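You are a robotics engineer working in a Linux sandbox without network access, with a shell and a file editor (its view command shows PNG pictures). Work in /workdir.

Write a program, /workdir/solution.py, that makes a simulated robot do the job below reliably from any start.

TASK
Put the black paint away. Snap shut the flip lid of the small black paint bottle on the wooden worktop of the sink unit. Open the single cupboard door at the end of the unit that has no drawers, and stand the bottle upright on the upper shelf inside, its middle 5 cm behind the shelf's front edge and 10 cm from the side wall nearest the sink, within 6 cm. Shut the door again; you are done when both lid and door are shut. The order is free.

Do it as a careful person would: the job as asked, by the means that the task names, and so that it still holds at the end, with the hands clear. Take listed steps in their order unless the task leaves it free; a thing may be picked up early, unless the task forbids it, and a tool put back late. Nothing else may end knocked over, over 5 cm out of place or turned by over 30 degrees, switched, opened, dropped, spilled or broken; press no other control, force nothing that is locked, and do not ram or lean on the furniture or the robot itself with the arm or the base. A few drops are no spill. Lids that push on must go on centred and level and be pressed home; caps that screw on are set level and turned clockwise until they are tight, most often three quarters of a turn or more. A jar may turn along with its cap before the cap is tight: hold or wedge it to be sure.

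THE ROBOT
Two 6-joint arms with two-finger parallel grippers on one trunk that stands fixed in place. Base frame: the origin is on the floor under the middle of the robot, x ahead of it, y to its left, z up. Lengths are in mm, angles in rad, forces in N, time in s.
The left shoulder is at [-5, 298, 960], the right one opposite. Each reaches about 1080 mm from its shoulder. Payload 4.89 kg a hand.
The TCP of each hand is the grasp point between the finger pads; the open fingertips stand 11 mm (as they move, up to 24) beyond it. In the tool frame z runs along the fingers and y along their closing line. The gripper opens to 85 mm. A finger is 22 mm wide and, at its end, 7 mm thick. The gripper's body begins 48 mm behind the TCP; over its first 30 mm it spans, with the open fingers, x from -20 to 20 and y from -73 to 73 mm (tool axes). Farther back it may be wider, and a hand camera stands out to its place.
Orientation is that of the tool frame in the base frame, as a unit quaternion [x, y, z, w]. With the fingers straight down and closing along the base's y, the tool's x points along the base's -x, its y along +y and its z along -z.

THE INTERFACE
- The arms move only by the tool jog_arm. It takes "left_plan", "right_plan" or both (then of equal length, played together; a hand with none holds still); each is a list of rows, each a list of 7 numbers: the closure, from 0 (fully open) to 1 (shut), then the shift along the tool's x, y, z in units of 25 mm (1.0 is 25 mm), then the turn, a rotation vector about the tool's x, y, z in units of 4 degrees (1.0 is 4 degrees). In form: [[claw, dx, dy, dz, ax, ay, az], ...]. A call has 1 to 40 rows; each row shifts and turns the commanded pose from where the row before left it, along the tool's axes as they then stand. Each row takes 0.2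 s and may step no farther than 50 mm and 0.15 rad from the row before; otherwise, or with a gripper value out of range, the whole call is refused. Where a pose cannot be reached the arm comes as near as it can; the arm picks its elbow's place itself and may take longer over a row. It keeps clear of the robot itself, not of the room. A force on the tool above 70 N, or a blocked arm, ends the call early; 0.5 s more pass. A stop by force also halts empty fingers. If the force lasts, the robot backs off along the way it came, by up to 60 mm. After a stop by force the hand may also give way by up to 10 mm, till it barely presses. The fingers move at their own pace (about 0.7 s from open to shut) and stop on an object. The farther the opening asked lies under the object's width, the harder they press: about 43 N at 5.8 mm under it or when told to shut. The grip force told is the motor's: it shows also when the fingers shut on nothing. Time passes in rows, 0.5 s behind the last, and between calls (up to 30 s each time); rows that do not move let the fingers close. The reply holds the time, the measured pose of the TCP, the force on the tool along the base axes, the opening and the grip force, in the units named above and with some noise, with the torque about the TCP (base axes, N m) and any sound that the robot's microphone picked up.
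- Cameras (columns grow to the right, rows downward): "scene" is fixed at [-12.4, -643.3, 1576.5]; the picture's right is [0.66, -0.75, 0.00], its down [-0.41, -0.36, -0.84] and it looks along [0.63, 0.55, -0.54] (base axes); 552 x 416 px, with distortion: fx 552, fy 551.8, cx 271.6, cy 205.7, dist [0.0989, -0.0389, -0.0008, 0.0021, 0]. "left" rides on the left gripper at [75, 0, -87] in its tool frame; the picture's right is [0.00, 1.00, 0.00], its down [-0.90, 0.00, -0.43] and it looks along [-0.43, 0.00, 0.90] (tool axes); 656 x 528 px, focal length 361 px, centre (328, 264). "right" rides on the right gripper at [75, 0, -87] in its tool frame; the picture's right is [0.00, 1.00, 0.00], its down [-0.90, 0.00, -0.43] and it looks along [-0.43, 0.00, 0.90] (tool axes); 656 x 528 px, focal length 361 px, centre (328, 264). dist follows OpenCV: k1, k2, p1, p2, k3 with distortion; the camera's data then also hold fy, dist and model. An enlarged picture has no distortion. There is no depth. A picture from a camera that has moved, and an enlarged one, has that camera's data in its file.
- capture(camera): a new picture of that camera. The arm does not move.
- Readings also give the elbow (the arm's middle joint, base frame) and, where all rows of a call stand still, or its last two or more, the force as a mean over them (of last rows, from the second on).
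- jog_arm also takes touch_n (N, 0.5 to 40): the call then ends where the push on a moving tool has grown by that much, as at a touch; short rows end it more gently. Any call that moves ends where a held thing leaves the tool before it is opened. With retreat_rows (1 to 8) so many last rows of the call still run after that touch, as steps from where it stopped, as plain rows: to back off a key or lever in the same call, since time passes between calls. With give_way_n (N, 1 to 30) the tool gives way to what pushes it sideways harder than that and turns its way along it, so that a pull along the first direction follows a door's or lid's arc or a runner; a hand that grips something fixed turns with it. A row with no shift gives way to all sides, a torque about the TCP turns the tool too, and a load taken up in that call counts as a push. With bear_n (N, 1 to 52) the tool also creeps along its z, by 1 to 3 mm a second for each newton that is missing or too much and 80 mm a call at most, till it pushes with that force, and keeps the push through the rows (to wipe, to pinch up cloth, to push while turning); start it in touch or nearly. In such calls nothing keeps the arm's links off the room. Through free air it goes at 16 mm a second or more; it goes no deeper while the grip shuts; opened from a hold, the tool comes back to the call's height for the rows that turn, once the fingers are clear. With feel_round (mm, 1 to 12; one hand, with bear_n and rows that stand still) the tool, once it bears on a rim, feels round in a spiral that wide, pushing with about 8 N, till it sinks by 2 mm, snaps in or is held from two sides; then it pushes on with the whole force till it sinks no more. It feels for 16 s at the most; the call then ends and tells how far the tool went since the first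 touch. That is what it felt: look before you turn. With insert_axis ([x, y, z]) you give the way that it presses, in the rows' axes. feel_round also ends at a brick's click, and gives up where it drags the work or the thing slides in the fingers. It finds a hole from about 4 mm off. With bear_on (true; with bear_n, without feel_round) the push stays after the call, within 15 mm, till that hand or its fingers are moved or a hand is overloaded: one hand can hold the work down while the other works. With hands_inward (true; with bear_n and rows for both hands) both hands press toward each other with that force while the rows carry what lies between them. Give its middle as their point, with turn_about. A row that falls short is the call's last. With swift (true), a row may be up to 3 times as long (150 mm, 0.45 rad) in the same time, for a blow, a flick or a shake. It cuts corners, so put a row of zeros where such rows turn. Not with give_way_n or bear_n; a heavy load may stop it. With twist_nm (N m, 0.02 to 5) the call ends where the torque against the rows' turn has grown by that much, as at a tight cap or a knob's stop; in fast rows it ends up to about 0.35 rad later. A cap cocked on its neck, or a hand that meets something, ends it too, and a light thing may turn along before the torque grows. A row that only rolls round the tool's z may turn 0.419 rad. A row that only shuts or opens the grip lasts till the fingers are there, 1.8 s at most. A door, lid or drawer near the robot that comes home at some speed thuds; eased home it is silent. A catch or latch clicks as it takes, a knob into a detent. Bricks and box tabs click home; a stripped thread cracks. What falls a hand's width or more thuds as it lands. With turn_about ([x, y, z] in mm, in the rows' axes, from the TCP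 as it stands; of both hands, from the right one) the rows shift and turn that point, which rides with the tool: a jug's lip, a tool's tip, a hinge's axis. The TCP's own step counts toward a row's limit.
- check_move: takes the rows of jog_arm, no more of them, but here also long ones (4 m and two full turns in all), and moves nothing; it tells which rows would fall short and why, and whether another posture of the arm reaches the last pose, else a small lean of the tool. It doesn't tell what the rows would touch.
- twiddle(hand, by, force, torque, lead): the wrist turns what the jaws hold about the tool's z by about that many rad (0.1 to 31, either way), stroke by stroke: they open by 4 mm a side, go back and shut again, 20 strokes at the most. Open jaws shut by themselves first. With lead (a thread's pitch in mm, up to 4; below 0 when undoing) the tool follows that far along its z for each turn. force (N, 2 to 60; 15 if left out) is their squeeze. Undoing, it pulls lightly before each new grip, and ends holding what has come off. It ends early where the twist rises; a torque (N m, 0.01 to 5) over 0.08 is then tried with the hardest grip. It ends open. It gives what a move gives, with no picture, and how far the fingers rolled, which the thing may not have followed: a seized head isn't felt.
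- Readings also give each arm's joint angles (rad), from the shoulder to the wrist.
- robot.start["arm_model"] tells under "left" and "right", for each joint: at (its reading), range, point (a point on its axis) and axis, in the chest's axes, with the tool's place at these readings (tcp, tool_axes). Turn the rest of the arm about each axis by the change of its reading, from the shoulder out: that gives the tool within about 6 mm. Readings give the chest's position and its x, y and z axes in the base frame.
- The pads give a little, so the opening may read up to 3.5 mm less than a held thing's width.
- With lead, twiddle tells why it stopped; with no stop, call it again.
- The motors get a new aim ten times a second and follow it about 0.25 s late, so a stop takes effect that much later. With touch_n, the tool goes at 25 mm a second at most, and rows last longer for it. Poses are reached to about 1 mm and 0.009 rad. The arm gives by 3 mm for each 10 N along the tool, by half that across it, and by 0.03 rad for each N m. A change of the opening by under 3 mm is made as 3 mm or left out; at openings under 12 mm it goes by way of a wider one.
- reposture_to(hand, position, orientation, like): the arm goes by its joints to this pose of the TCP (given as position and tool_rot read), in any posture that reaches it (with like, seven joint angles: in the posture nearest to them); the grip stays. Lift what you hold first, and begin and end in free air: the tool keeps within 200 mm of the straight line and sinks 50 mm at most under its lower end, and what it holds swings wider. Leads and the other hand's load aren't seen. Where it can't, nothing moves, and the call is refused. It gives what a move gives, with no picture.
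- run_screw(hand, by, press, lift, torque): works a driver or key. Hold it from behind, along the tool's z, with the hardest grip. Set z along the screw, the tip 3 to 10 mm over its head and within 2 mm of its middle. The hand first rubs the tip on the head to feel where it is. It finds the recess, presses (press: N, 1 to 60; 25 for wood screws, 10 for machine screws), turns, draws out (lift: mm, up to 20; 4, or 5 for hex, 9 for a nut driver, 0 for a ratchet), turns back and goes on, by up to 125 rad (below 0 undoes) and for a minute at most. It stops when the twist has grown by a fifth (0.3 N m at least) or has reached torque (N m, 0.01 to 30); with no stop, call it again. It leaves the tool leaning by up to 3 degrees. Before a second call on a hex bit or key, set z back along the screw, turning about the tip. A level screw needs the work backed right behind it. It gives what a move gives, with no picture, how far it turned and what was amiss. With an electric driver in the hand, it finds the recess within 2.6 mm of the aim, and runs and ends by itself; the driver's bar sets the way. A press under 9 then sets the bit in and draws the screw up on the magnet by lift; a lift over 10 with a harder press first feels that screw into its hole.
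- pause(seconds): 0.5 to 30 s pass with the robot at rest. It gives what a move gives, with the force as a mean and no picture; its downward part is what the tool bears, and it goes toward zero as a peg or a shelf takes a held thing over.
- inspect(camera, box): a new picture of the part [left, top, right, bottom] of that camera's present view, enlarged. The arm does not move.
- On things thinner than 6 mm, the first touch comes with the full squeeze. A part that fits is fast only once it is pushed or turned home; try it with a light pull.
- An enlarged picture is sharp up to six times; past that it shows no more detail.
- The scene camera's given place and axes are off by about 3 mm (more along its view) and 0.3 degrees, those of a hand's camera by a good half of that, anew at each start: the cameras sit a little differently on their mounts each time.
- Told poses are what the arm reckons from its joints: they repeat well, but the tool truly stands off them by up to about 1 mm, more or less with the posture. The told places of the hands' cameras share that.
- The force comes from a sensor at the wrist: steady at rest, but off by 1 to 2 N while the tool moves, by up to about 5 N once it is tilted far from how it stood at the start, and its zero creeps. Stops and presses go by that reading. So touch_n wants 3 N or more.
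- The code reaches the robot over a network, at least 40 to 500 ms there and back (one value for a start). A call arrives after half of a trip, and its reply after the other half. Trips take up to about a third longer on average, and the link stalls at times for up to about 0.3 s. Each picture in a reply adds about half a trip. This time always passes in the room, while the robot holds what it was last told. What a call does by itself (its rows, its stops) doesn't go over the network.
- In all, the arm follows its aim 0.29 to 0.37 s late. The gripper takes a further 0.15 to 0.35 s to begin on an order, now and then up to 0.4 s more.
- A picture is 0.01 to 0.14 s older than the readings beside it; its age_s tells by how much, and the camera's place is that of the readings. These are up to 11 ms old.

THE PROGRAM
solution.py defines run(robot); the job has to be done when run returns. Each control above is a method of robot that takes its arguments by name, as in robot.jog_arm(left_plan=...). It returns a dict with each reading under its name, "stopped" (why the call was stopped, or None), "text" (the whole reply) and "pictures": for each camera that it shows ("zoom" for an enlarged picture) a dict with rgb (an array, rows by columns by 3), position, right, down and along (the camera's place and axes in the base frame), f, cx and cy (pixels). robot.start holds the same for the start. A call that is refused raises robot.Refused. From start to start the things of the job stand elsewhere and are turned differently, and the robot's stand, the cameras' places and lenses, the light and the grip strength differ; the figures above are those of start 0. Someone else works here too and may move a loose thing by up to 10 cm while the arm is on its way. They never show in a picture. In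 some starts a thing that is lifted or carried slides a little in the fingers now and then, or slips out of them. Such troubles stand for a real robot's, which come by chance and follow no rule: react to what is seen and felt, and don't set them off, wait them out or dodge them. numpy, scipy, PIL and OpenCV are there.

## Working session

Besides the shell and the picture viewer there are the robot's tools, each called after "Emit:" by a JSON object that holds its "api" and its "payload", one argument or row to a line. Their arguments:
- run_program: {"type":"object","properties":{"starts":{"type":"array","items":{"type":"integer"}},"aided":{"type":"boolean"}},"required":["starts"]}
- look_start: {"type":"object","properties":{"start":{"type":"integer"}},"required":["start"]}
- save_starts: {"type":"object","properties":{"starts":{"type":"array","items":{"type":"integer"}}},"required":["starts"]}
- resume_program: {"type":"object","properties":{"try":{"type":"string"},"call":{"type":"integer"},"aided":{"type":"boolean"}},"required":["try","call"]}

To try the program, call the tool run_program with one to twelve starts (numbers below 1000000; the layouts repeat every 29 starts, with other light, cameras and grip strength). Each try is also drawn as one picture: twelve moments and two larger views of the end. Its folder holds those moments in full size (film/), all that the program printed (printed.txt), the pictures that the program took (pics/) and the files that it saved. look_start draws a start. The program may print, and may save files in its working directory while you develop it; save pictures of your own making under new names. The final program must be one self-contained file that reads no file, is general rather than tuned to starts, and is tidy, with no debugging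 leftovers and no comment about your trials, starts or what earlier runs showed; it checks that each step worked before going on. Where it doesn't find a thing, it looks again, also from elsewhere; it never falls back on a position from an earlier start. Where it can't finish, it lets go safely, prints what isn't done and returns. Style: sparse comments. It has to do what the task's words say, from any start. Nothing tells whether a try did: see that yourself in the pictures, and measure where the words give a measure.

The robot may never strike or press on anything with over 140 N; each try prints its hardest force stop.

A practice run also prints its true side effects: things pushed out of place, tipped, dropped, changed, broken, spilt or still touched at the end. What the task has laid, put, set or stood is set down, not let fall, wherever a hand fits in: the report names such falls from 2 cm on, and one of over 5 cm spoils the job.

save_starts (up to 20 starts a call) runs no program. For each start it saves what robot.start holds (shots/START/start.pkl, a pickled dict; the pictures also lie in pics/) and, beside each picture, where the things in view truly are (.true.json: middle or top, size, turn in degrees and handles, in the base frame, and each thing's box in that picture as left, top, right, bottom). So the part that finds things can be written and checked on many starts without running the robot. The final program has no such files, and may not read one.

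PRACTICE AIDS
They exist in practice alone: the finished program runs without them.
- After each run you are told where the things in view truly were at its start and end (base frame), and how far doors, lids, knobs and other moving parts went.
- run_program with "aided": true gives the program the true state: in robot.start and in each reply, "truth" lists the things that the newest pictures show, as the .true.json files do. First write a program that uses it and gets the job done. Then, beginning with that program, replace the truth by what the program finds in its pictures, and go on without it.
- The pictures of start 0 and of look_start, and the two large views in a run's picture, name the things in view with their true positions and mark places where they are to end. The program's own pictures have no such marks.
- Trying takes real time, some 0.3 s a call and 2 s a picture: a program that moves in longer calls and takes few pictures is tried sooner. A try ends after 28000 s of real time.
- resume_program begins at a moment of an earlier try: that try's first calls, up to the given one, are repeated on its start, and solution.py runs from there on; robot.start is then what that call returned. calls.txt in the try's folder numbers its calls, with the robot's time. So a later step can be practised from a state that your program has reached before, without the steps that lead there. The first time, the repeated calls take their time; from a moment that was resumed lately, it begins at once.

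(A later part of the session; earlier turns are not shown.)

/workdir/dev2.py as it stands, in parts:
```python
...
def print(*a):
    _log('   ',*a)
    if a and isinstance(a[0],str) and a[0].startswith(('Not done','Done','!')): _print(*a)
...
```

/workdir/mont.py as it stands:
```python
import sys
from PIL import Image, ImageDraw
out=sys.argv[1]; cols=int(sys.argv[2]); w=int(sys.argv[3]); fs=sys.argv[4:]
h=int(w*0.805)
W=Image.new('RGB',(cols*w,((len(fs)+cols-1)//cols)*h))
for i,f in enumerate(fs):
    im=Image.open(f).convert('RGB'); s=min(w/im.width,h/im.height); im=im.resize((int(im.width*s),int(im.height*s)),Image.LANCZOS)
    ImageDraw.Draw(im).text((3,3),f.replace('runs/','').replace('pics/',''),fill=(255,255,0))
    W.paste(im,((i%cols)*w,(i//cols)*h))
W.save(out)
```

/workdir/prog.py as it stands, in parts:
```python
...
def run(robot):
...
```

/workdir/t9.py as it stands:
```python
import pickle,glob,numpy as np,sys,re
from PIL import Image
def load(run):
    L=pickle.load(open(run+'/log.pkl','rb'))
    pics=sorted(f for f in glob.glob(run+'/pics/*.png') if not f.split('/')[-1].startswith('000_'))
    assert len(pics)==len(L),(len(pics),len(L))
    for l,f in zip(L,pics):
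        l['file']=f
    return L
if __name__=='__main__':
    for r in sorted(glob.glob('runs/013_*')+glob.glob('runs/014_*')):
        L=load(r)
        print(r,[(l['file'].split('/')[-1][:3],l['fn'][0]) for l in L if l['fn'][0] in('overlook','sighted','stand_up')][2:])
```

```bash
cd /workdir; grep -A22 "stage slide" runs/028_start16/log.txt | cut -c1-220; echo; for s in 2 12 15; do echo == $s; grep -A14 "stage slide ('pick_up', 'shelve')" runs/028_start$s/log.txt | cut -c1-150; done; python - <<'E'
import t9,subprocess
L=[l['file'] for l in t9.load('runs/028_start16') if l['fn'][0] in('review_hold','close_in')][-4:]
print(L)
subprocess.run(['python','mont.py','/tmp/m.png','2','656']+L)
E
```

```text
    ! stage slide ('pick_up', 'shelve')
#49 grip _v r 96.3 [701.6, -256.3, 992.2] F [-4.0, -2.4, 1.1] w 38.5 0.1 
#50 grip _v r 98.0 [702.2, -256.5, 996.5] F [-4.2, -2.5, 9.8] w 25.2 44.7 
    ! 25.2
#51 pic11 right review_hold _r 
    read_hold v [87.  -3.1]
#52 lower set_down r 100.8 [702.2, -256.4, 996.5] F [-3.7, -2.3, 1.6] w 25.2 44.9 stopped in row 3 (right hand): the force on the tool changed by as much as was asked; the commanded pose now lies on the row's lin  cpu1.3
#53 grip check_hold r 101.8 [702.0, -256.4, 996.5] F [-3.9, -2.0, 0.8] w 25.2 45.0 
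#54 pic12 right review_hold _r 
    read_hold v [87.5 -3. ]
#55 grip let_go r 105.1 [702.1, -256.4, 996.4] F [-3.8, -1.9, 0.2] w 60.3 0.0  cpu1.4
#56 let_go back_off r 107.0 [593.7, -275.3, 1002.0] F [-3.3, -2.0, 0.5] w 60.3 0.1 
#57 close_in pick_up r 108.4 [589.2, -276.2, 1004.5] F [-2.5, -2.3, -0.1] w 85.3 0.0 
#58 pic13 right close_in pick_up 
    find_standing close_in None [ 702.  -256.4  910. ]
#59 close_in pick_up r 109.8 [590.0, -276.7, 1003.2] F [-2.5, -2.0, 0.0] w 85.3 0.0 
    ! lost: the bottle is no longer where it was [-130.5 -585.9 1003.2]
#60 overlook find_bottle r 111.8 [461.2, -109.9, 1130.7] F [-2.2, -1.7, 1.0] w 85.3 0.0 heard: thud 
#61 overlook find_bottle r 112.9 [460.7, -111.0, 1129.8] F [-2.1, -1.8, 0.4] w 85.3 0.0 
#62 pic14 right overlook find_bottle 
    find_standing find_bottle None [ 870.2 -110.3  910. ]
    find_lying find_bottle None
#63 overlook find_bottle r 116.6 [460.4, -451.2, 1131.0] F [-2.3, -1.5, 0.3] w 85.3 0.0 

== 2
    ! stage slide ('pick_up', 'shelve')
#85 grip _v r 139.7 [770.7, -153.9, 992.1] F [-1.5, -0.8, -1.0] w 38.1 0.0 
#86 grip _v r 141.2 [770.4, -153.2, 996.2] F [-0.3, 0.7, 9.3] w 25.3 30.1 
    ! 25.3
#87 pic20 right review_hold _r 
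    read_hold v [88.  -1.9]
#88 lower set_down r 143.8 [770.6, -153.3, 996.3] F [-1.1, -0.7, 0.6] w 25.3 30.9 stopped in row 3 (right hand): the force on the tool changed by as m
#89 grip check_hold r 144.7 [770.7, -153.1, 996.4] F [-0.4, -0.2, 1.9] w 25.3 30.6 
#90 pic21 right review_hold _r 
    read_hold v [88.  -2.4]
#91 grip let_go r 147.8 [770.0, -153.7, 995.7] F [-1.5, -0.3, -0.7] w 60.5 0.0  cpu1.4
#92 let_go back_off r 149.5 [662.0, -173.0, 1001.6] F [-1.1, -0.3, -0.6] w 60.5 0.1 
#93 close_in pick_up r 151.4 [657.8, -172.2, 1004.0] F [-0.6, -0.8, -0.3] w 85.1 0.1 
#94 pic22 right close_in pick_up 
    find_standing close_in [ 767.9 -153.   910. ] [ 770.7 -153.1  910. ]
== 12
    ! stage slide ('pick_up', 'shelve')
#85 grip _v r 134.5 [720.2, -185.5, 992.7] F [1.3, -5.5, -0.2] w 38.4 0.1 
#86 grip _v r 135.8 [720.3, -185.4, 996.1] F [0.8, -5.1, 6.8] w 25.6 40.7 
    ! 25.6
#87 pic20 right review_hold _r 
    read_hold v [87.5  1.5]
#88 lower set_down r 138.4 [720.6, -185.1, 996.3] F [2.1, -4.5, 1.0] w 25.2 40.4 stopped in row 3 (right hand): the force on the tool changed by as mu
#89 grip check_hold r 139.4 [720.7, -185.0, 996.4] F [2.2, -4.5, 2.4] w 25.6 41.3 
#90 pic21 right review_hold _r 
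    read_hold v [87.5  1.8]
#91 grip let_go r 142.4 [719.7, -185.1, 995.4] F [1.9, -4.8, 0.3] w 60.9 0.0  cpu1.4
#92 let_go back_off r 144.1 [611.2, -204.2, 1000.6] F [1.7, -4.9, -0.1] w 60.9 0.1 
#93 close_in pick_up r 145.4 [608.2, -204.7, 1003.8] F [1.3, -4.0, 0.3] w 85.3 0.1 
#94 pic22 right close_in pick_up 
    find_standing close_in [ 732.7 -183.2  910. ] [ 720.7 -185.   910. ]
== 15
    ! stage slide ('pick_up', 'shelve')
#93 grip _v r 156.2 [773.3, -72.8, 991.7] F [-1.9, -4.7, -1.9] w 38.4 0.0 
#94 grip _v r 157.7 [773.6, -72.6, 996.5] F [-2.8, -5.3, 6.3] w 25.2 36.5 
    ! 25.2
#95 pic21 right review_hold _r 
    read_hold v [85.   0.8]
#96 lower set_down r 160.4 [773.5, -72.6, 996.5] F [-2.5, -4.4, -1.1] w 25.2 35.6 stopped in row 3 (right hand): the force on the tool changed by as m
#97 grip check_hold r 161.4 [773.5, -72.6, 996.6] F [-2.1, -4.3, -1.3] w 25.2 35.9 
#98 pic22 right review_hold _r 
    read_hold v [85.5 -1.6]
#99 grip let_go r 164.4 [773.4, -72.6, 996.4] F [-1.8, -4.4, -1.9] w 60.4 0.1  cpu1.3
#100 let_go back_off r 166.2 [665.6, -92.5, 1002.7] F [-1.8, -4.5, -1.2] w 60.4 0.1 
#101 close_in pick_up r 167.9 [661.3, -91.5, 1004.8] F [-1.5, -3.5, -1.7] w 85.2 0.1 
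#102 pic23 right close_in pick_up 
    find_standing close_in [771.9 -75.1 910. ] [773.5 -72.6 910. ]
['runs/028_start16/pics/057_right.png', 'runs/028_start16/pics/065_right.png', 'runs/028_start16/pics/069_right.png', 'runs/028_start16/pics/074_right.png']
```

View /tmp/m.png

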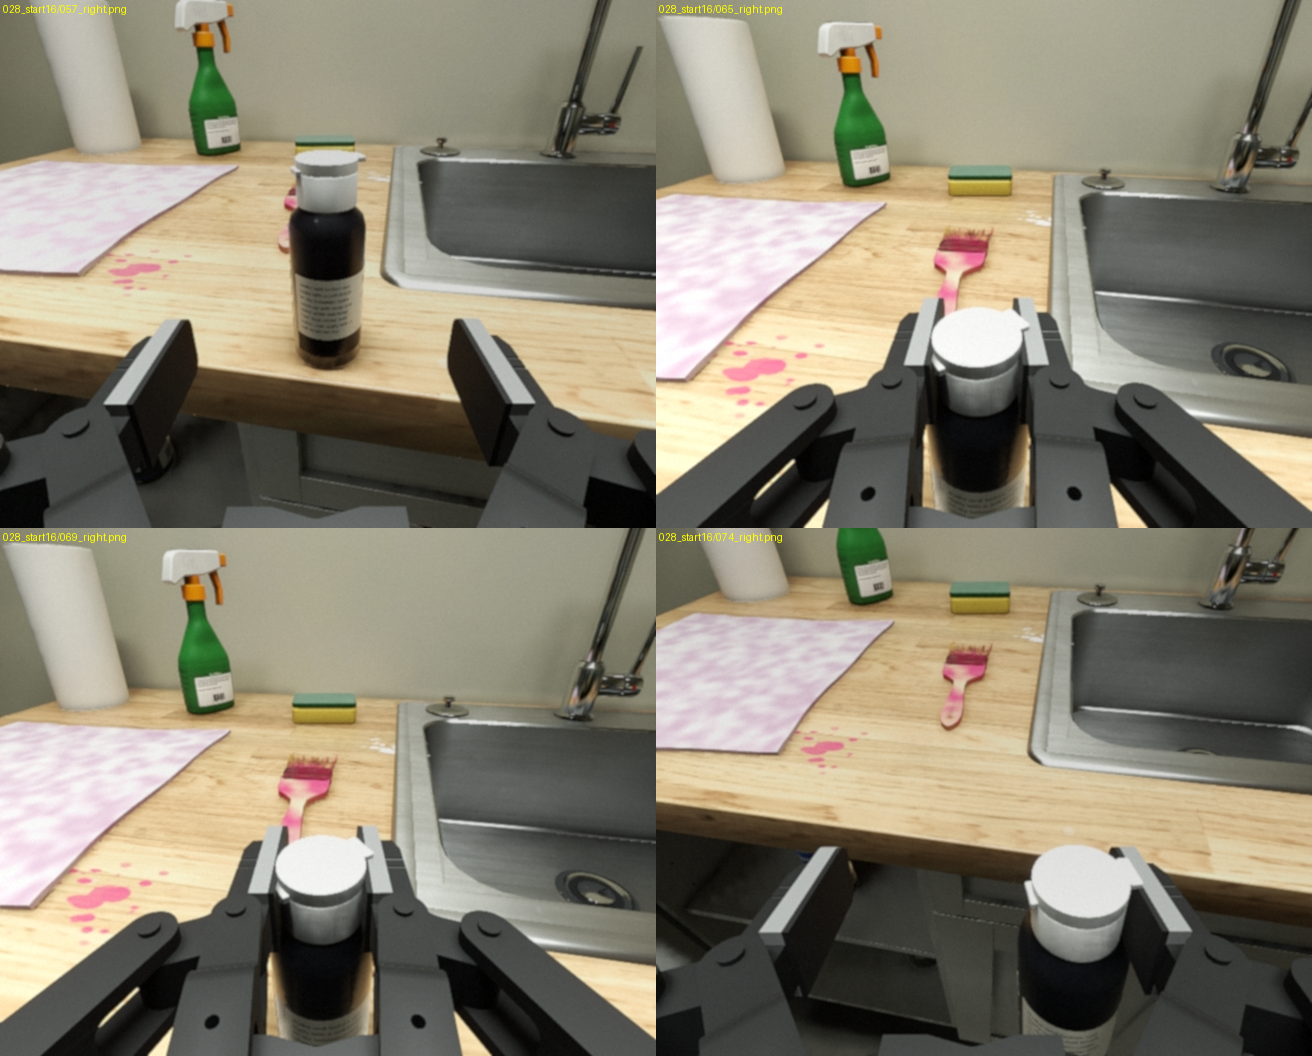

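```bash
cd /workdir && wc -l prog.py && sed -n 1,330p prog.py
```

```text
957 prog.py
"""Snap the black paint's lid shut, stand the bottle in the end cupboard and shut the door."""
import contextlib
import itertools

import cv2
import numpy as np
from scipy.spatial.transform import Rotation

X, Y, Z = np.eye(3)

# The unit, in its own frame: origin on the floor under the door's hinge, x inward, y to the left.
TOP, OVERHANG, TOP_END = 910., 42., 23.
BAR = np.array([-38., -464., 728.])
BAR_WIDTH, DOOR_THICK, DOOR_TOP, DOOR_WIDTH = 12., 18., 867., 499.
SHELF_Z, SHELF_FRONT, SIDE_WALL = 520., 32., -483.

# The bottle, with heights over its foot.
BODY_R, CAP_R, HINGE_R, LID_R = 17., 13., 13.5, 12.7
MIDDLE, SHOULDER, CAP_FOOT, HINGE_Z, LID_THICK = 45., 74., 81.3, 95., 5.
LABEL = 20., 52.
LID_ANGLES = 0., 10., 95., 110.

# The robot.
TIP, FINGER, ROBOT_FRONT = 24., 7., 235.
LEAN = 8.  # degrees off upright at which the bottle may still be let go
SHALLOW = 11.  # a lying bottle is gripped this far short of its axis, to keep the tips off the worktop
LOOKOUTS = -560., -420., -760.  # along the unit
LEFT_REST = np.array([540., 380., 1250.])
RIGHT_TURN = np.array([430., -230., 1200.])
WRIST_OFFSET = 9.  # degrees between the right arm's plane and the way to its tool
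ROLL_RANGE = 8., 352.  # of the right hand in the overhead posture
AHEAD_POSTURE = [0.1, 0., 0., 1.8, 0., -1.6, 0.]
OVERHEAD_POSTURE = [0.1, -0.2, 0., 1.4, 1.2, 1.6, 0.]


class Failed(Exception):
    pass


class Lost(Failed):
    """The bottle has to be taken anew."""


def wrap(deg):
    return (deg + 180.) % 360. - 180.


def level(deg):
    return np.array([np.cos(np.radians(deg)), np.sin(np.radians(deg)), 0.])


def bearing(v):
    return float(np.degrees(np.arctan2(v[1], v[0])))


def pitch_of(rot):
    return float(np.degrees(np.arcsin(-rot[2, 2])))


def spin(deg, axis=Z):
    return Rotation.from_rotvec(np.radians(deg) * np.asarray(axis)).as_matrix()


def attitude(heading, pitch, roll=0.):
    """Fingers along heading, pitch degrees under level; at roll 0 the camera is on top."""
    flat = np.column_stack([Z, -Y, X])
    return spin(heading) @ spin(pitch, Y) @ flat @ spin(roll)


def before(foot, heading, pitch, height, back=0.):
    """The pose that holds a bottle at height over its foot, drawn back along the fingers."""
    rot = attitude(heading, pitch)
    return foot + height * Z - back * rot[:, 2], rot


# Poses of the left hand at the shut door, in the unit's frame.
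HANDLE = BAR, attitude(0., 50., 180.)
OVER_HANDLE = BAR + [-70., 60., 250.], attitude(0., 75., 180.)
TOP_EDGE = np.array([DOOR_THICK / 2., -300., DOOR_TOP - 8.]), attitude(90., 90., 180.)


class Kinematics:
    JOINTS = [0, 1, 3, 4, 5, 6]

    def __init__(self, model, chest):
        self.at, self.range, self.points, self.axes = (
            np.array(model[key], float)[self.JOINTS] for key in ("at", "range", "point", "axis"))
        self.points += chest
        self.axes /= np.linalg.norm(self.axes, axis=1)[:, None]
        self.tcp = np.array(model["tcp"]) + chest
        self.tool = np.array(model["tool_axes"]).T

    def forward(self, q):
        rot, shift, points, axes = np.eye(3), np.zeros(3), [], []
        for point, axis, turn in zip(self.points, self.axes, q - self.at):
            points.append(rot @ point + shift)
            axes.append(rot @ axis)
            step = cv2.Rodrigues(axis * turn)[0]
            shift = rot @ (point - step @ point) + shift
            rot = rot @ step
        return rot @ self.tcp + shift, rot @ self.tool, np.array(points), np.array(axes)

    def solve(self, p, rot, q):
        """Joint angles near q for the pose, or None if it needs a straight elbow or wrist."""
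        q = np.array(q, float)
        for _ in range(50):
            tcp, tool, points, axes = self.forward(q)
            error = np.r_[(p - tcp) / 300., cv2.Rodrigues(rot @ tool.T)[0].ravel()]
            if np.linalg.norm(error) < 1e-3:
                return q if q[2] > 0.25 and abs(np.sin(q[4])) > 0.4 else None
            jac = np.vstack([np.cross(axes, tcp - points).T / 300., axes.T])
            step = jac.T @ np.linalg.solve(jac @ jac.T + 1e-3 * np.eye(6), error)
            q = np.clip(q + step * min(1., 0.3 / np.abs(step).max()), *self.range.T)
        return None


class Hand:
    def __init__(self, robot, side):
        self.robot, self.side = robot, side
        self.model = Kinematics(robot.start["arm_model"][side], np.array(robot.start["chest position"]))
        self.base = self.model.points[0]
        self.closure, self.clicks = 0., 0
        self.read(robot.start)

    def read(self, reply):
        self.p = np.array(reply[self.side + "_position"], float)
        self.rot = Rotation.from_quat(reply[self.side + "_tool_rot"]).as_matrix()
        self.width = reply[self.side + "_gripper_width"]
        self.q = np.array(reply[self.side + "_joint angles"])[Kinematics.JOINTS]
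        self.stopped = reply["stopped"]
        self.clicks += "click" in reply["text"].lower()
        self.aim = self.p, self.rot

    def send(self, rows, **options):
        self.read(self.robot.jog_arm(**{self.side + "_plan": rows}, **options))

    def follow(self, poses, step=45., turn=0.13, **options):
        """Run through the poses; False if stopped."""
        p, rot = self.aim
        rows = []
        for goal, goal_rot in poses:
            twist = Rotation.from_matrix(rot.T @ goal_rot).as_rotvec()
            count = int(max(np.linalg.norm(goal - p) / step, np.linalg.norm(twist) / turn)) + 1
            for _ in range(count):
                shift = rot.T @ (goal - p) / count / 25.
                rows.append([float(v) for v in (self.closure, *shift, *np.degrees(twist / count) / 4.)])
                rot = rot @ Rotation.from_rotvec(twist / count).as_matrix()
            p = goal
        for first in range(0, len(rows), 40):
            self.send(rows[first:first + 40], **options)
            if self.stopped:
                return False
        return True

    def go(self, *poses, **options):
        """Move through free air and make sure of arriving."""
        if not self.follow(poses, **options):
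            raise Failed(f"the {self.side} hand was stopped: {self.stopped}")
        goal, goal_rot = poses[-1]
        for allowed in (1.5, 8.):
            twist = Rotation.from_matrix(self.rot.T @ goal_rot).magnitude()
            miss = max(np.linalg.norm(goal - self.p), 80. * twist)
            if miss < allowed:
                return
            if allowed < 8. and miss < 40.:
                self.follow(poses[-1:], step=15.)
        raise Failed(f"the {self.side} hand does not get to {np.round(goal)}")

    def opening(self, width):
        self.closure = float(np.clip(1. - width / 85., 0., 1.))

    def grip(self, width):
        aim = self.aim
        self.opening(width)
        self.send([[self.closure] + [0.] * 6])
        if not self.stopped:
            self.aim = aim
        return self.width

    def let_go(self, width, back):
        self.grip(width)
        self.go((self.p - back * self.rot[:, 2], self.rot), step=25.)

    def reposture(self, p, rot, like):
        self.read(self.robot.reposture_to(
            hand=self.side, position=[float(v) for v in p], like=like,
            orientation=Rotation.from_matrix(rot).as_quat().tolist()))

    def reaches(self, p, rot):
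        return self.model.solve(p, rot, self.q) is not None

    def look(self):
        return View(self.robot.capture(camera=self.side)["pictures"][self.side])


class Unit:
    def __init__(self, corner):
        self.yaw, self.rot = corner[2], spin(corner[2])
        self.origin = corner * [1., 1., 0.] + self.rot @ [OVERHANG, -TOP_END, 0.]

    def at(self, x, y, z):
        return self.origin + self.rot @ np.array([x, y, z], float)

    def local(self, p):
        return (p - self.origin) @ self.rot

    def swung(self, deg, p, rot):
        """A pose on the shut door, given in the unit's frame, with the door open by deg."""
        turn = self.rot @ spin(-deg)
        return self.origin + turn @ p, turn @ rot


def unit_vectors(v):
    return v / np.maximum(np.linalg.norm(v, axis=-1, keepdims=True), 1e-9)


def grid(*axes):
    return np.stack(np.meshgrid(*axes, indexing="ij"), -1).reshape(-1, len(axes))


def span(half, step):
    return np.arange(-half, half + step / 2., step)


class View:
    def __init__(self, picture):
        self.eye = np.array(picture["position"], float)
        self.axes = np.array([picture[key] for key in ("right", "down", "along")], float)
        self.focal = np.array([picture["f"], picture.get("fy", picture["f"])])
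        self.centre = np.array([picture["cx"], picture["cy"]]) - 0.5
        self.dist = picture.get("dist")
        rgb = cv2.GaussianBlur(np.asarray(picture["rgb"])[..., :3].astype(np.float32) / 255., (0, 0), 1.)
        self.du, self.dv = (cv2.Sobel(rgb, cv2.CV_32F, *way, scale=0.125) for way in ((1, 0), (0, 1)))
        self.grey = rgb.mean(2)
        v, u = np.indices(self.grey.shape)
        across, down = np.abs(u - self.centre[0]) / self.focal[0], (v - self.centre[1]) / self.focal[1]
        fingers = (down > 0.11) & (across > 0.3) & (across < 0.4 + 1.6 * down) | (down > 0.6)
        self.open_grey = np.where(fingers, np.nan, self.grey).astype(np.float32)

    def pixels(self, points):
        local = (points - self.eye) @ self.axes.T
        flat = local[..., :2] / np.maximum(local[..., 2:], 1.)
        if self.dist is not None:
            k1, k2, p1, p2, k3 = self.dist
            flat = np.clip(flat, -1.5, 1.5)
            a, b = flat[..., :1], flat[..., 1:]
            r2 = a * a + b * b
            flat = flat * (1. + r2 * (k1 + r2 * (k2 + r2 * k3)) + 2. * (p1 * b + p2 * a)) + r2 * [p2, p1]
        return flat * self.focal + self.centre

    @staticmethod
    def sample(image, pixels, outside):
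        flat = np.clip(pixels, -9., 9999.).reshape(-1, 2).astype(np.float32)
        padded = np.pad(flat, ((0, -len(flat) % 1024), (0, 0))).reshape(-1, 1024, 2)
        values = cv2.remap(image, padded, None, cv2.INTER_LINEAR, borderValue=outside)
        return values.reshape(-1, *image.shape[2:])[:len(flat)].reshape(pixels.shape[:-1] + image.shape[2:])

    def brightness(self, points):
        """NaN outside the picture and behind the open fingers."""
        return self.sample(self.open_grey, self.pixels(points), np.nan)

    def edge(self, points, tangents, faint=0.012):
        """0 to 1: how clearly the picture has an edge along each tangent."""
        at = self.pixels(points)
        way = unit_vectors(self.pixels(points + 0.5 * tangents) - at).astype(np.float32)
        du, dv = self.sample(self.du, at, 0.), self.sample(self.dv, at, 0.)
        across = np.linalg.norm(du * way[..., 1:] - dv * way[..., :1], axis=-1)
        along = np.linalg.norm(du * way[..., :1] + dv * way[..., 1:], axis=-1)
        return np.maximum(across - 2. * along, 0.) / (across + 1.7 * faint)


def facing(view, feet, axes):
    """For bottles (n, 3): foot, axis, way to the camera and sideways, each (n, 1, 3)."""
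    axes = np.broadcast_to(axes, feet.shape)
    side = unit_vectors(np.cross(axes, view.eye - feet))
    return feet[:, None], axes[:, None], np.cross(side, axes)[:, None], side[:, None]


def on_bottle(frame, spots):
    """Points for rows of (height, radius, degrees round from the camera's side)."""
    foot, axis, front, side = frame
    height, radius, turn = spots[:, :1], spots[:, 1:2], np.radians(spots[:, 2:])
    return foot + height * axis + radius * (np.cos(turn) * front + np.sin(turn) * side)


def shade(view, frame, *spots):
    return np.log(view.brightness(on_bottle(frame, grid(*spots))) + 0.05)


def standing_contrast(view, feet):
    """How much darker the upper body is than both the cap and what lies beside it."""
    frame = facing(view, feet, Z)
    body = shade(view, frame, [56., 64., 72.], [BODY_R], [-40., 0., 40.])
    dark = 0.5 * (body.mean(1) + body.max(1))
    cap = shade(view, frame, [86., 91.], [CAP_R], [-35., 0., 35.]).mean(1)
    left, right = (shade(view, frame, [50., 60., 70.], [BODY_R + 6.], [turn]).mean(1) for turn in (-88., 88.))
    lower = shade(view, frame, [8., 22., 36.], [BODY_R + 7.], [-88., 88.]).mean(1)
    beside = (left + right + np.fmax(lower, np.minimum(left, right))) / 3.
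    return np.nan_to_num(0.6 * np.minimum(cap, beside) + 0.4 * np.minimum(cap, np.minimum(left, right)) - dark)


def lying_contrast(view, feet, axes):
    """The like for a lying bottle, which has both ends of its body in view and a gleam along it."""
    frame = facing(view, feet, axes)
    ends = [np.median(shade(view, frame, heights, [BODY_R], [-50., -25., 25., 50.]), 1)
            for heights in ([6., 14.], [57., 64., 71.])]
    cap = shade(view, frame, [86., 93.], [CAP_R], [-35., 0., 35.]).mean(1)
    beside = [shade(view, frame, [10., 35., 60., 70.], [BODY_R + 7.], [turn]).mean(1) for turn in (-88., 88.)]
    return np.nan_to_num(0.5 * (np.min([cap, *beside], 0) + cap) - np.max(ends, 0))


def bottle_outline(view, feet, axes=Z, lowest=0.):
    """How well the cap, the flanks, the label and the foot lie on edges."""
    frame = _, axis, front, side = facing(view, feet, axes)
    rings = [(CAP_FOOT, CAP_R, 70., 5.), (LABEL[1], BODY_R, 55., 14.), (LABEL[0], BODY_R, 50., 25.),
             (0.8, BODY_R - 0.5, 50., 12.5)]
    spots = np.vstack([grid([h], [r], span(half, step)) for h, r, half, step in rings if h >= lowest])
    turn = np.radians(spots[:, 2:])
    round_edges = view.edge(on_bottle(frame, spots), np.cos(turn) * side - np.sin(turn) * front, 0.04)
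    spots = np.vstack([grid(np.arange(max(lowest, 6.), SHOULDER, 5.), [BODY_R], [-82., 82.]),
                       grid([85., 87., 89., 91., 93.], [CAP_R], [-83., 83.])])
    return np.hstack([round_edges, view.edge(on_bottle(frame, spots), axis, 0.025)]).mean(1)


def cap_outline(view, feet, axes, top):
    """How well a cap that ends at the height top fits: its rims on edges, and bright over the dark shoulder."""
    frame = _, _, front, side = facing(view, feet, axes)
    spots = np.vstack([grid([top], [LID_R], np.arange(0., 360., 12.)), grid([HINGE_Z], [CAP_R], span(60., 12.))])
    turn = np.radians(spots[:, 2:])
    rims = view.edge(on_bottle(frame, spots), np.cos(turn) * side - np.sin(turn) * front).mean(1)
```

```bash
cd /workdir && sed -n 330,760p prog.py
```

```text
    rims = view.edge(on_bottle(frame, spots), np.cos(turn) * side - np.sin(turn) * front).mean(1)
    over, under = (view.brightness(on_bottle(frame, grid([CAP_FOOT + h], [CAP_R], span(40., 20.)))) for h in (2., -2.))
    return rims + np.nan_to_num((over - under) / (over + under + 0.1)).mean(1)


def lid_outline(view, foot, hinges, angles):
    """How well the lid's rims lie on edges, for hinge bearings and lid angles in degrees."""
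    hinges, angles = (np.radians(v)[:, None, None] for v in np.broadcast_arrays(hinges, angles))
    back = np.cos(hinges) * X + np.sin(hinges) * Y
    along = np.sin(angles) * Z - np.cos(angles) * back
    normal = np.cos(angles) * Z + np.sin(angles) * back
    side = np.cross(normal, along)
    turn = np.radians(np.arange(-155., 156., 10.))[:, None]
    out = np.cos(turn) * along + np.sin(turn) * side
    tangent = np.cos(turn) * side - np.sin(turn) * along
    total = weight = 0.
    for lift, sign in ((0., -1.), (LID_THICK, 1.)):
        points = foot + HINGE_Z * Z + HINGE_R * (back + along) + lift * normal + LID_R * out
        sight = unit_vectors(view.eye - points)
        seen = (sign * (sight * normal).sum(-1) > 0.) | ((sight * out).sum(-1) > 0.)
        length = seen * np.linalg.norm(np.cross(tangent, sight), axis=-1)
        total = total + (length * view.edge(points, tangent)).sum(1)
        weight = weight + length.sum(1)
    return total / (weight + 8.)


def climb(score, start, halves, steps, rounds=2):
    """Best point of a grid round start, and of ever finer grids round that."""
    best, halves, steps = np.array(start, float), np.array(halves, float), np.array(steps, float)
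    for _ in range(rounds):
        trials = best + grid(*(span(half, step) for half, step in zip(halves, steps)))
        scores = score(trials)
        best = trials[np.argmax(scores)]
        halves, steps = np.minimum(halves, steps), steps / 2.
    return best, float(scores.max())


def peaks(trials, scores, apart, count):
    """The best trials, no two of them nearer than apart."""
    while count and len(trials):
        best = trials[np.argmax(scores)]
        yield best
        others = np.linalg.norm((trials - best) / apart, axis=1) >= 1.
        trials, scores, count = trials[others], scores[others], count - 1


def worktop_step(view, corners, way, far, gap):
    """For rows of (x, y, yaw): how much brighter the top is than what lies beyond its front (0) or end (1)."""
    yaw = np.radians(corners[:, 2])[:, None, None]
    sides = np.cos(yaw) * X + np.sin(yaw) * Y, np.sin(yaw) * X - np.cos(yaw) * Y
    line = np.column_stack([corners[:, :2], np.full(len(corners), TOP)])[:, None] + far[:, None] * sides[1 - way]
    step = view.brightness(line + gap * sides[way]) - view.brightness(line - gap * sides[way])
    return np.nansum(step, 1) / np.maximum(np.isfinite(step).sum(1), 0.6 * len(far))


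def find_corner(view):
    """x, y and yaw of the worktop's front left corner, or None."""
    def fit(corners, gap):
        front, end = (worktop_step(view, corners, way, np.geomspace(12., 330., 24), gap) for way in (0, 1))
        return np.minimum(front, end) + 0.25 * (front + end)

    corner = view.eye * [1., 1., 0.] + 250. * X
    for gap, halves, steps in ((8., (270., 324., 12.), (9., 9., 3.)), (4., (8., 8., 2.), (2., 2., 0.5)),
                               (1.5, (3., 3., 0.8), (0.5, 0.5, 0.2))):
        corner, contrast = climb(lambda corners: fit(corners, gap), corner, halves, steps, 1)
    return corner if contrast > 0.15 else None


def refine_front(view, corner):
    """Halfway between the corner as given and the front edge as another camera has it."""
    far = np.linspace(300., 850., 40)

    def moved(trials):
        return corner + np.column_stack([trials[:, 0] - far.mean() * np.radians(trials[:, 1]),
                                         np.zeros(len(trials)), trials[:, 1]])

    best, contrast = climb(lambda t: worktop_step(view, moved(t), 0, far, 2.), (0., 0.), (12., 1.2), (1., 0.2))
    return moved(best[None] / 2.)[0] if contrast > 0.1 else corner


def find_standing(view, centre, halves):
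    """Foot of the bottle standing within halves (x, y) of centre, at its height; else None."""
    feet = centre + grid(span(halves[0], 4.), span(halves[1], 4.), [0.])
    contrast = standing_contrast(view, feet)
    best, best_score = None, 0.29
    for guess in peaks(feet[contrast > 0.2], contrast[contrast > 0.2], 25., 4):
        away = spin(bearing(guess - view.eye)).T

        def fit(shifts):
            return bottle_outline(view, guess + shifts @ away) + 0.1 * standing_contrast(view, guess + shifts @ away)

        shift, score = climb(fit, np.zeros(3), (24., 7., 0.), (1.5, 1., 1.), 3)
        foot = guess + shift @ away
        if score > best_score and standing_contrast(view, foot[None])[0] > 0.2:
            best, best_score = foot, score
    return best


def find_lying(view, centre, halves):
    """Middle and bearing (foot to cap) of the bottle lying within halves (x, y) of centre; else None."""
    def poses(trials):
        axes = np.cos(np.radians(trials[:, 2:])) * X + np.sin(np.radians(trials[:, 2:])) * Y
        return centre + trials * [1., 1., 0.] + BODY_R * Z - MIDDLE * axes, axes

    def fit(trials):
        return bottle_outline(view, *poses(trials)) + 0.1 * lying_contrast(view, *poses(trials))

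    trials = grid(span(halves[0], 6.), span(halves[1], 6.), np.arange(0., 360., 15.))
    contrast = np.hstack([lying_contrast(view, *poses(part)) for part in np.array_split(trials, 24)])
    best, best_score = None, 0.38
    for guess in peaks(trials, contrast, (15., 15., 30.), 6):
        found, score = climb(fit, guess, (9., 9., 16.), (1.5, 1.5, 4.), 3)
        if score > best_score and lying_contrast(view, *poses(found[None]))[0] > 0.3:
            best, best_score = (centre + found * [1., 1., 0.] + BODY_R * Z, found[2]), score
    return best


def settle(view, foot):
    """The foot as this camera sees it, which takes up the error of its mount."""
    return climb(lambda feet: bottle_outline(view, feet, lowest=45.), foot, (5., 5., 4.), (1., 1., 1.), 3)[0]


def read_hinge(sights, hinges, angles):
    """The likeliest hinge bearing and lid angle in (view, foot) pairs."""
    trials = grid(hinges, angles)
    scores = sum(lid_outline(view, settle(view, foot), *trials.T) for view, foot in sights)
    return trials[np.argmax(scores)]


def read_hold(view, p, rot, top, known):
    """How high over its foot the bottle is held, and the pitch that has it upright; as known if unclear."""
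    def fit(trials):
        held, upright, forward, sideways = trials.T[:, :, None]
        axes = np.cos(np.radians(upright)) * rot[:, 0] - np.sin(np.radians(upright)) * rot[:, 2]
        feet = p + forward * rot[:, 2] + sideways * rot[:, 1] - held * axes
        doubt = np.minimum(0.01 * np.linalg.norm(trials[:, :2] - known, axis=1), 0.1)
        return bottle_outline(view, feet, axes, 10.) + 0.5 * cap_outline(view, feet, axes, top) - doubt

    trials = grid(np.arange(32., 90., 2.), np.arange(-36., 55., 3.), span(15., 3.), span(1.5, 1.5))
    best, best_score = known, 0.68
    for guess in peaks(trials, fit(trials), (6., 8., np.inf, np.inf), 6):
        found, score = climb(fit, guess, (3., 4.5, 3., 1.5), (1., 1.5, 1., 0.75))
        if score > best_score:
            best, best_score = found[:2], score
    return best


def read_door(view, unit):
    """The door's angle from its lit top edge; 0 while that is under the worktop."""
    angles = np.arange(6., 95., 0.2)
    turn = np.radians(unit.yaw - angles)[:, None, None]
    inward, outward = np.cos(turn) * X + np.sin(turn) * Y, np.sin(turn) * X - np.cos(turn) * Y
    line = unit.origin + DOOR_TOP * Z + np.linspace(240., 490., 26)[:, None] * outward
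    outer, first, second, inner = (view.brightness(line + depth * inward)
                                   for depth in (-3., 3., DOOR_THICK - 3., DOOR_THICK + 3.))
    scores = np.nan_to_num(np.minimum(first - outer, second - inner)).mean(1)
    return float(angles[scores > 0.7 * scores.max()].mean()) if scores.max() > 0.08 else 0.


class Job:
    def __init__(self, robot):
        self.left, self.right = Hand(robot, "left"), Hand(robot, "right")
        self.unit = None
        self.foot = None  # where the bottle was last seen standing
        self.held = None  # how high over its foot the right hand holds it
        self.upright = 0.  # the right hand's pitch that has it upright
        self.sights = []
        self.lookouts = itertools.cycle(LOOKOUTS)
        self.door = self.ajar = 0.
        self.by_top_edge = False
        self.undone = {"shutting the lid", "shelving the bottle"}

    # Finding things

    def survey(self):
        for spot in (LEFT_REST, LEFT_REST + [20., -200., 40.], LEFT_REST + [60., 180., 0.]):
            self.left.go((spot, attitude(0., 80., 180.)))
            corner = find_corner(self.left.look())
            if corner is not None:
                break
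        else:
            raise Failed("the end of the sink unit is not in sight")
        self.rest_left()
        self.unit = Unit(corner)
        self.unit = Unit(refine_front(self.overlook(LOOKOUTS[0]), corner))

    def change_posture(self, overhead):
        """The right wrist reaches down in one posture and ahead in the other."""
        hand = self.right
        if overhead == (hand.q[4] > 0.):
            return
        if hand.p[2] < RIGHT_TURN[2]:
            hand.go((np.r_[hand.p[:2], max(hand.p[2], TOP + 130.)], hand.rot), (RIGHT_TURN, hand.rot))
        if overhead:
            hand.reposture(RIGHT_TURN + 60. * Z, attitude(0., 90., 180.), OVERHEAD_POSTURE)
        else:
            hand.reposture(RIGHT_TURN, attitude(0., 30.), AHEAD_POSTURE)

    def overlook(self, y):
        self.right.opening(85.)
        self.change_posture(overhead=False)
        self.right.go((self.unit.at(-260., y, 1130.), attitude(self.unit.yaw, 30.)))
        return self.right.look()

    def find_bottle(self):
        """Each look is from another side than the one before."""
        for y in itertools.islice(self.lookouts, len(LOOKOUTS)):
            view, area = self.overlook(y), (self.unit.at(150., y, TOP), (190., 330.))
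            self.foot = find_standing(view, *area)
            if self.foot is not None:
                return
            lying = find_lying(view, *area)
            if lying is not None:
                return self.stand_up(lying[0])
        raise Failed("the bottle is not in sight")

    def rest_left(self):
        self.left.go((LEFT_REST, attitude(0., 80., 180.)))

    def rest_right(self):
        self.change_posture(overhead=False)
        self.right.go((self.unit.at(-230., -750., 1080.), attitude(self.unit.yaw, 25.)))

    # Handling the bottle

    def lose(self, how):
        self.foot = self.held = None
        raise Lost(how)

    def close_in(self, heading, pitch, height):
        """Bring the open right hand round the bottle, provided that it stays where it was seen."""
        hand = self.right
        hand.opening(85.)
        far = before(self.foot, heading, pitch + 15., height + 15., 120.)
        self.sights = []
        for near in (False, True):
            hand.go(before(self.foot, heading, pitch, height + 5., 65.) if near else far)
            view = hand.look()
            foot = find_standing(view, self.foot, (40., 40.))
            if foot is None or np.linalg.norm(foot - self.foot) > 20.:
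                hand.go(far)
                self.lose("the bottle is no longer where it was")
            self.foot = foot
            self.sights.append((view, foot))
        hand.go(before(self.foot, heading, pitch, height), step=25.)

    def clasp(self, width):
        if not 30. < self.right.grip(width) < 37.:
            self.back_off()
            self.lose("the fingers missed the bottle")

    def back_off(self):
        self.right.let_go(60., 110.)

    def check_hold(self):
        if self.right.width < 20. or (self.right.stopped and self.right.grip(0.) < 20.):
            self.lose("the bottle slipped out of the fingers")
        if self.right.width < 30.:
            self.held = (CAP_FOOT + HINGE_Z) / 2.

    def review_hold(self):
        hand = self.right
        top = HINGE_Z if "shutting the lid" in self.undone else HINGE_Z + LID_THICK
        self.held, self.upright = read_hold(hand.look(), hand.p, hand.rot, top, (self.held, self.upright))

    def carry(self, *poses, step=35.):
        """After a stop, go on by feel if the bottle is still held."""
        for pose in poses:
            try:
                self.right.go(pose, step=step)
            except Failed:
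                self.check_hold()
                self.right.go(pose, step=step, touch_n=10.)
            self.check_hold()

    def pick_up(self, heading, pitch, height):
        self.close_in(heading, pitch, height)
        self.clasp(0.)
        self.held, self.upright = height, pitch
        self.carry(before(self.foot, heading, pitch, height + 40.), step=15.)
        self.review_hold()
        if self.held > height + 20. or abs(self.upright - pitch) > 2. * LEAN:
            self.set_down()
            raise Lost("the bottle slides in the fingers")

    def lower(self, surface):
        """Let the bottle down until it is borne; gives the change of pitch that would have it upright."""
        hand = self.right
        p, rot = hand.aim
        for _ in range(3):
            last = hand.p[2]
            touched = not hand.follow([(np.r_[p[:2], surface + 20.], rot)], step=3., touch_n=5.)
            self.check_hold()
            if hand.p[2] < surface + self.held + 5. or hand.p[2] > last - 2.:
                break
        if not touched:
            raise Failed("nothing bears the bottle")
        self.review_hold()
        return self.upright - pitch_of(hand.rot)

    def release(self, surface):
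        self.foot, self.held = np.r_[self.right.p[:2], surface], None
        self.back_off()

    def set_down(self):
        """Stand the bottle on the worktop, upright however it has turned in the fingers."""
        hand = self.right
        tilt = self.lower(TOP)
        raised, tilted = hand.p + 20. * Z, hand.rot @ spin(-tilt, Y)
        if LEAN < abs(tilt) < 45. and hand.reaches(raised, tilted):
            self.carry((raised, hand.rot), (raised, tilted))
            self.lower(TOP)
        self.release(TOP)

    def take_back(self):
        """Bring the held bottle to the worktop's front strip from wherever it is."""
        hand = self.right
        self.carry((hand.p + 20. * Z, hand.rot))
        self.withdraw()
        self.carry(*((np.r_[p[:2], TOP + 130.], hand.rot) for p in (hand.p, self.front_spot(hand.p))))
        self.set_down()

    def front_spot(self, near):
        return self.unit.at(45. - OVERHANG, np.clip(self.unit.local(near)[1], -600., -480.), TOP)

    def bring_near(self, deepest):
        """Move the bottle to the worktop's front strip unless it is there."""
        if self.foot is None:
            self.find_bottle()
        x, y, _ = self.unit.local(self.foot)
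        if x + OVERHANG > deepest or not -670. < y < -430.:
            heading = bearing(self.foot - self.right.base)
            self.pick_up(heading, 22., 50.)
            self.carry(before(self.front_spot(self.foot), heading, 22., 90.))
            self.set_down()

    def stand_up(self, middle):
        """Take the fallen bottle from above, its cap toward the camera, and tip it up on the front strip."""
        hand = self.right
        plane = bearing(middle - hand.base) - WRIST_OFFSET

        def above(lean, roll, back):
            rot = attitude(plane, 90. - lean, roll)
            return middle - (SHALLOW + back) * rot[:, 2], rot

        def rolling(start, end):
            return [above(30., roll, 170.) for roll in np.linspace(start, end, 3)]

        self.change_posture(overhead=True)
        hand.go(above(25., 180., 180.))
        lying = find_lying(hand.look(), middle - BODY_R * Z, (72., 72.))
        if lying is None:
            self.lose("the fallen bottle is not where it seemed to be")
        middle, roll = lying[0], np.clip((plane - lying[1]) % 360., *ROLL_RANGE)
        for lean in (0., 12., 22.):
            if hand.reaches(*above(lean, roll, 55.)):
                break
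        else:
            raise Failed("the fallen bottle is out of reach")
        hand.opening(54.)
        hand.go(*rolling(180., roll), above(lean, roll, 45.))
        hand.follow([above(lean, roll, 0.)], step=5., touch_n=6.)
        self.clasp(0.)
        self.held, self.upright = MIDDLE, -lean * np.cos(np.radians(roll))
        spot, end = self.front_spot(middle), ROLL_RANGE[int(roll > 180.)]
        tipped = attitude(plane, self.upright, end)
        self.carry(above(lean, roll, 45.), *rolling(roll, end), (spot + 110. * Z - SHALLOW * tipped[:, 2], tipped))
        self.set_down()
        self.foot, middle = spot, spot + 40. * Z
        hand.go(*rolling(end, 180.))
        self.change_posture(overhead=False)

    # The lid

    def face_hinge(self, want, low, high):
        """Turn the bottle where it stands, stroke by stroke, and hold it; gives the hinge's bearing."""
        hand = self.right
        self.close_in(high - 20., 15., 52.)
        hinge, angle = read_hinge(self.sights, np.arange(0., 360., 3.), LID_ANGLES)
        for _ in range(7):
            turn = wrap(want - hinge)
            stroke = np.clip(turn, low - high, high - low) if abs(turn) > 12. else 0.
            start = high - max(stroke, 0.)
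            hand.go(before(self.foot, start, 15., 52.))
            self.clasp(29.)
            if stroke:
                hand.follow([before(self.foot, start + stroke, 15., 52.)], turn=0.1)
            sight = hand.look(), np.r_[hand.p[:2], TOP]
            hinge, angle = read_hinge([sight], hinge + stroke + span(30., 2.), [angle])
            if abs(wrap(want - hinge)) <= 14. and stroke >= 0.:
                self.foot = sight[1]
                return hinge
            hand.grip(65.)
        raise Failed("the bottle does not turn")

    def fold_lid(self, hinge):
        """With shut fingers, sweep the lid round its hinge and press it home; True if it clicked."""
        hand = self.left
        front = -level(hinge)
        pivot = self.foot + HINGE_Z * Z - HINGE_R * front
        for pitch in range(70, 39, -5):
            rot = attitude(bearing(front), pitch, -90.)
            if hand.reaches(pivot + 30. * front + 20. * Z - TIP * rot[:, 2], rot):
                break
        else:
            raise Failed("the left hand does not reach the lid")

        def behind(deg, radius, gap):
            along, normal = (spin(-deg, np.cross(Z, front)) @ v for v in (front, Z))
            lift = LID_THICK + gap + FINGER * abs(normal @ rot[:, 1])
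            return pivot + radius * along + lift * normal - TIP * rot[:, 2], rot

        over = pivot + 23. * front + 12. * Z - TIP * rot[:, 2] + FINGER * np.sign(rot[2, 1]) * rot[:, 1]
        ready = behind(115., 19., 25.)[0]
        away = ready - 100. * front + 80. * Z
        hand.opening(0.)
        hand.go((away, rot), (ready + 15. * Z, rot))
        sweep = [behind(deg, 25. - 0.06 * deg, 2.) for deg in range(110, 19, -10)]
        hand.clicks = 0
        hand.follow([behind(115., 19., 6.), *sweep, (over, rot)], step=6.)
        press, depth = (over - 30. * Z, rot), 30.  # the arm gives, so depth sets the force
        while hand.follow([press], step=2., touch_n=40.) and not hand.clicks and depth < 50.:
            press, depth = (hand.p - 8. * Z, hand.rot), depth + 8.
        hand.follow([(hand.p + (depth + 10.) * Z, hand.rot)])
        hand.go((away, rot))
        return hand.clicks > 0

    def shut_lid(self):
        self.bring_near(85.)
        ahead = bearing(self.foot - self.right.base)
        hinge = self.face_hinge(bearing(self.left.base - self.foot) - 5., ahead - 48., ahead + 28.)
```

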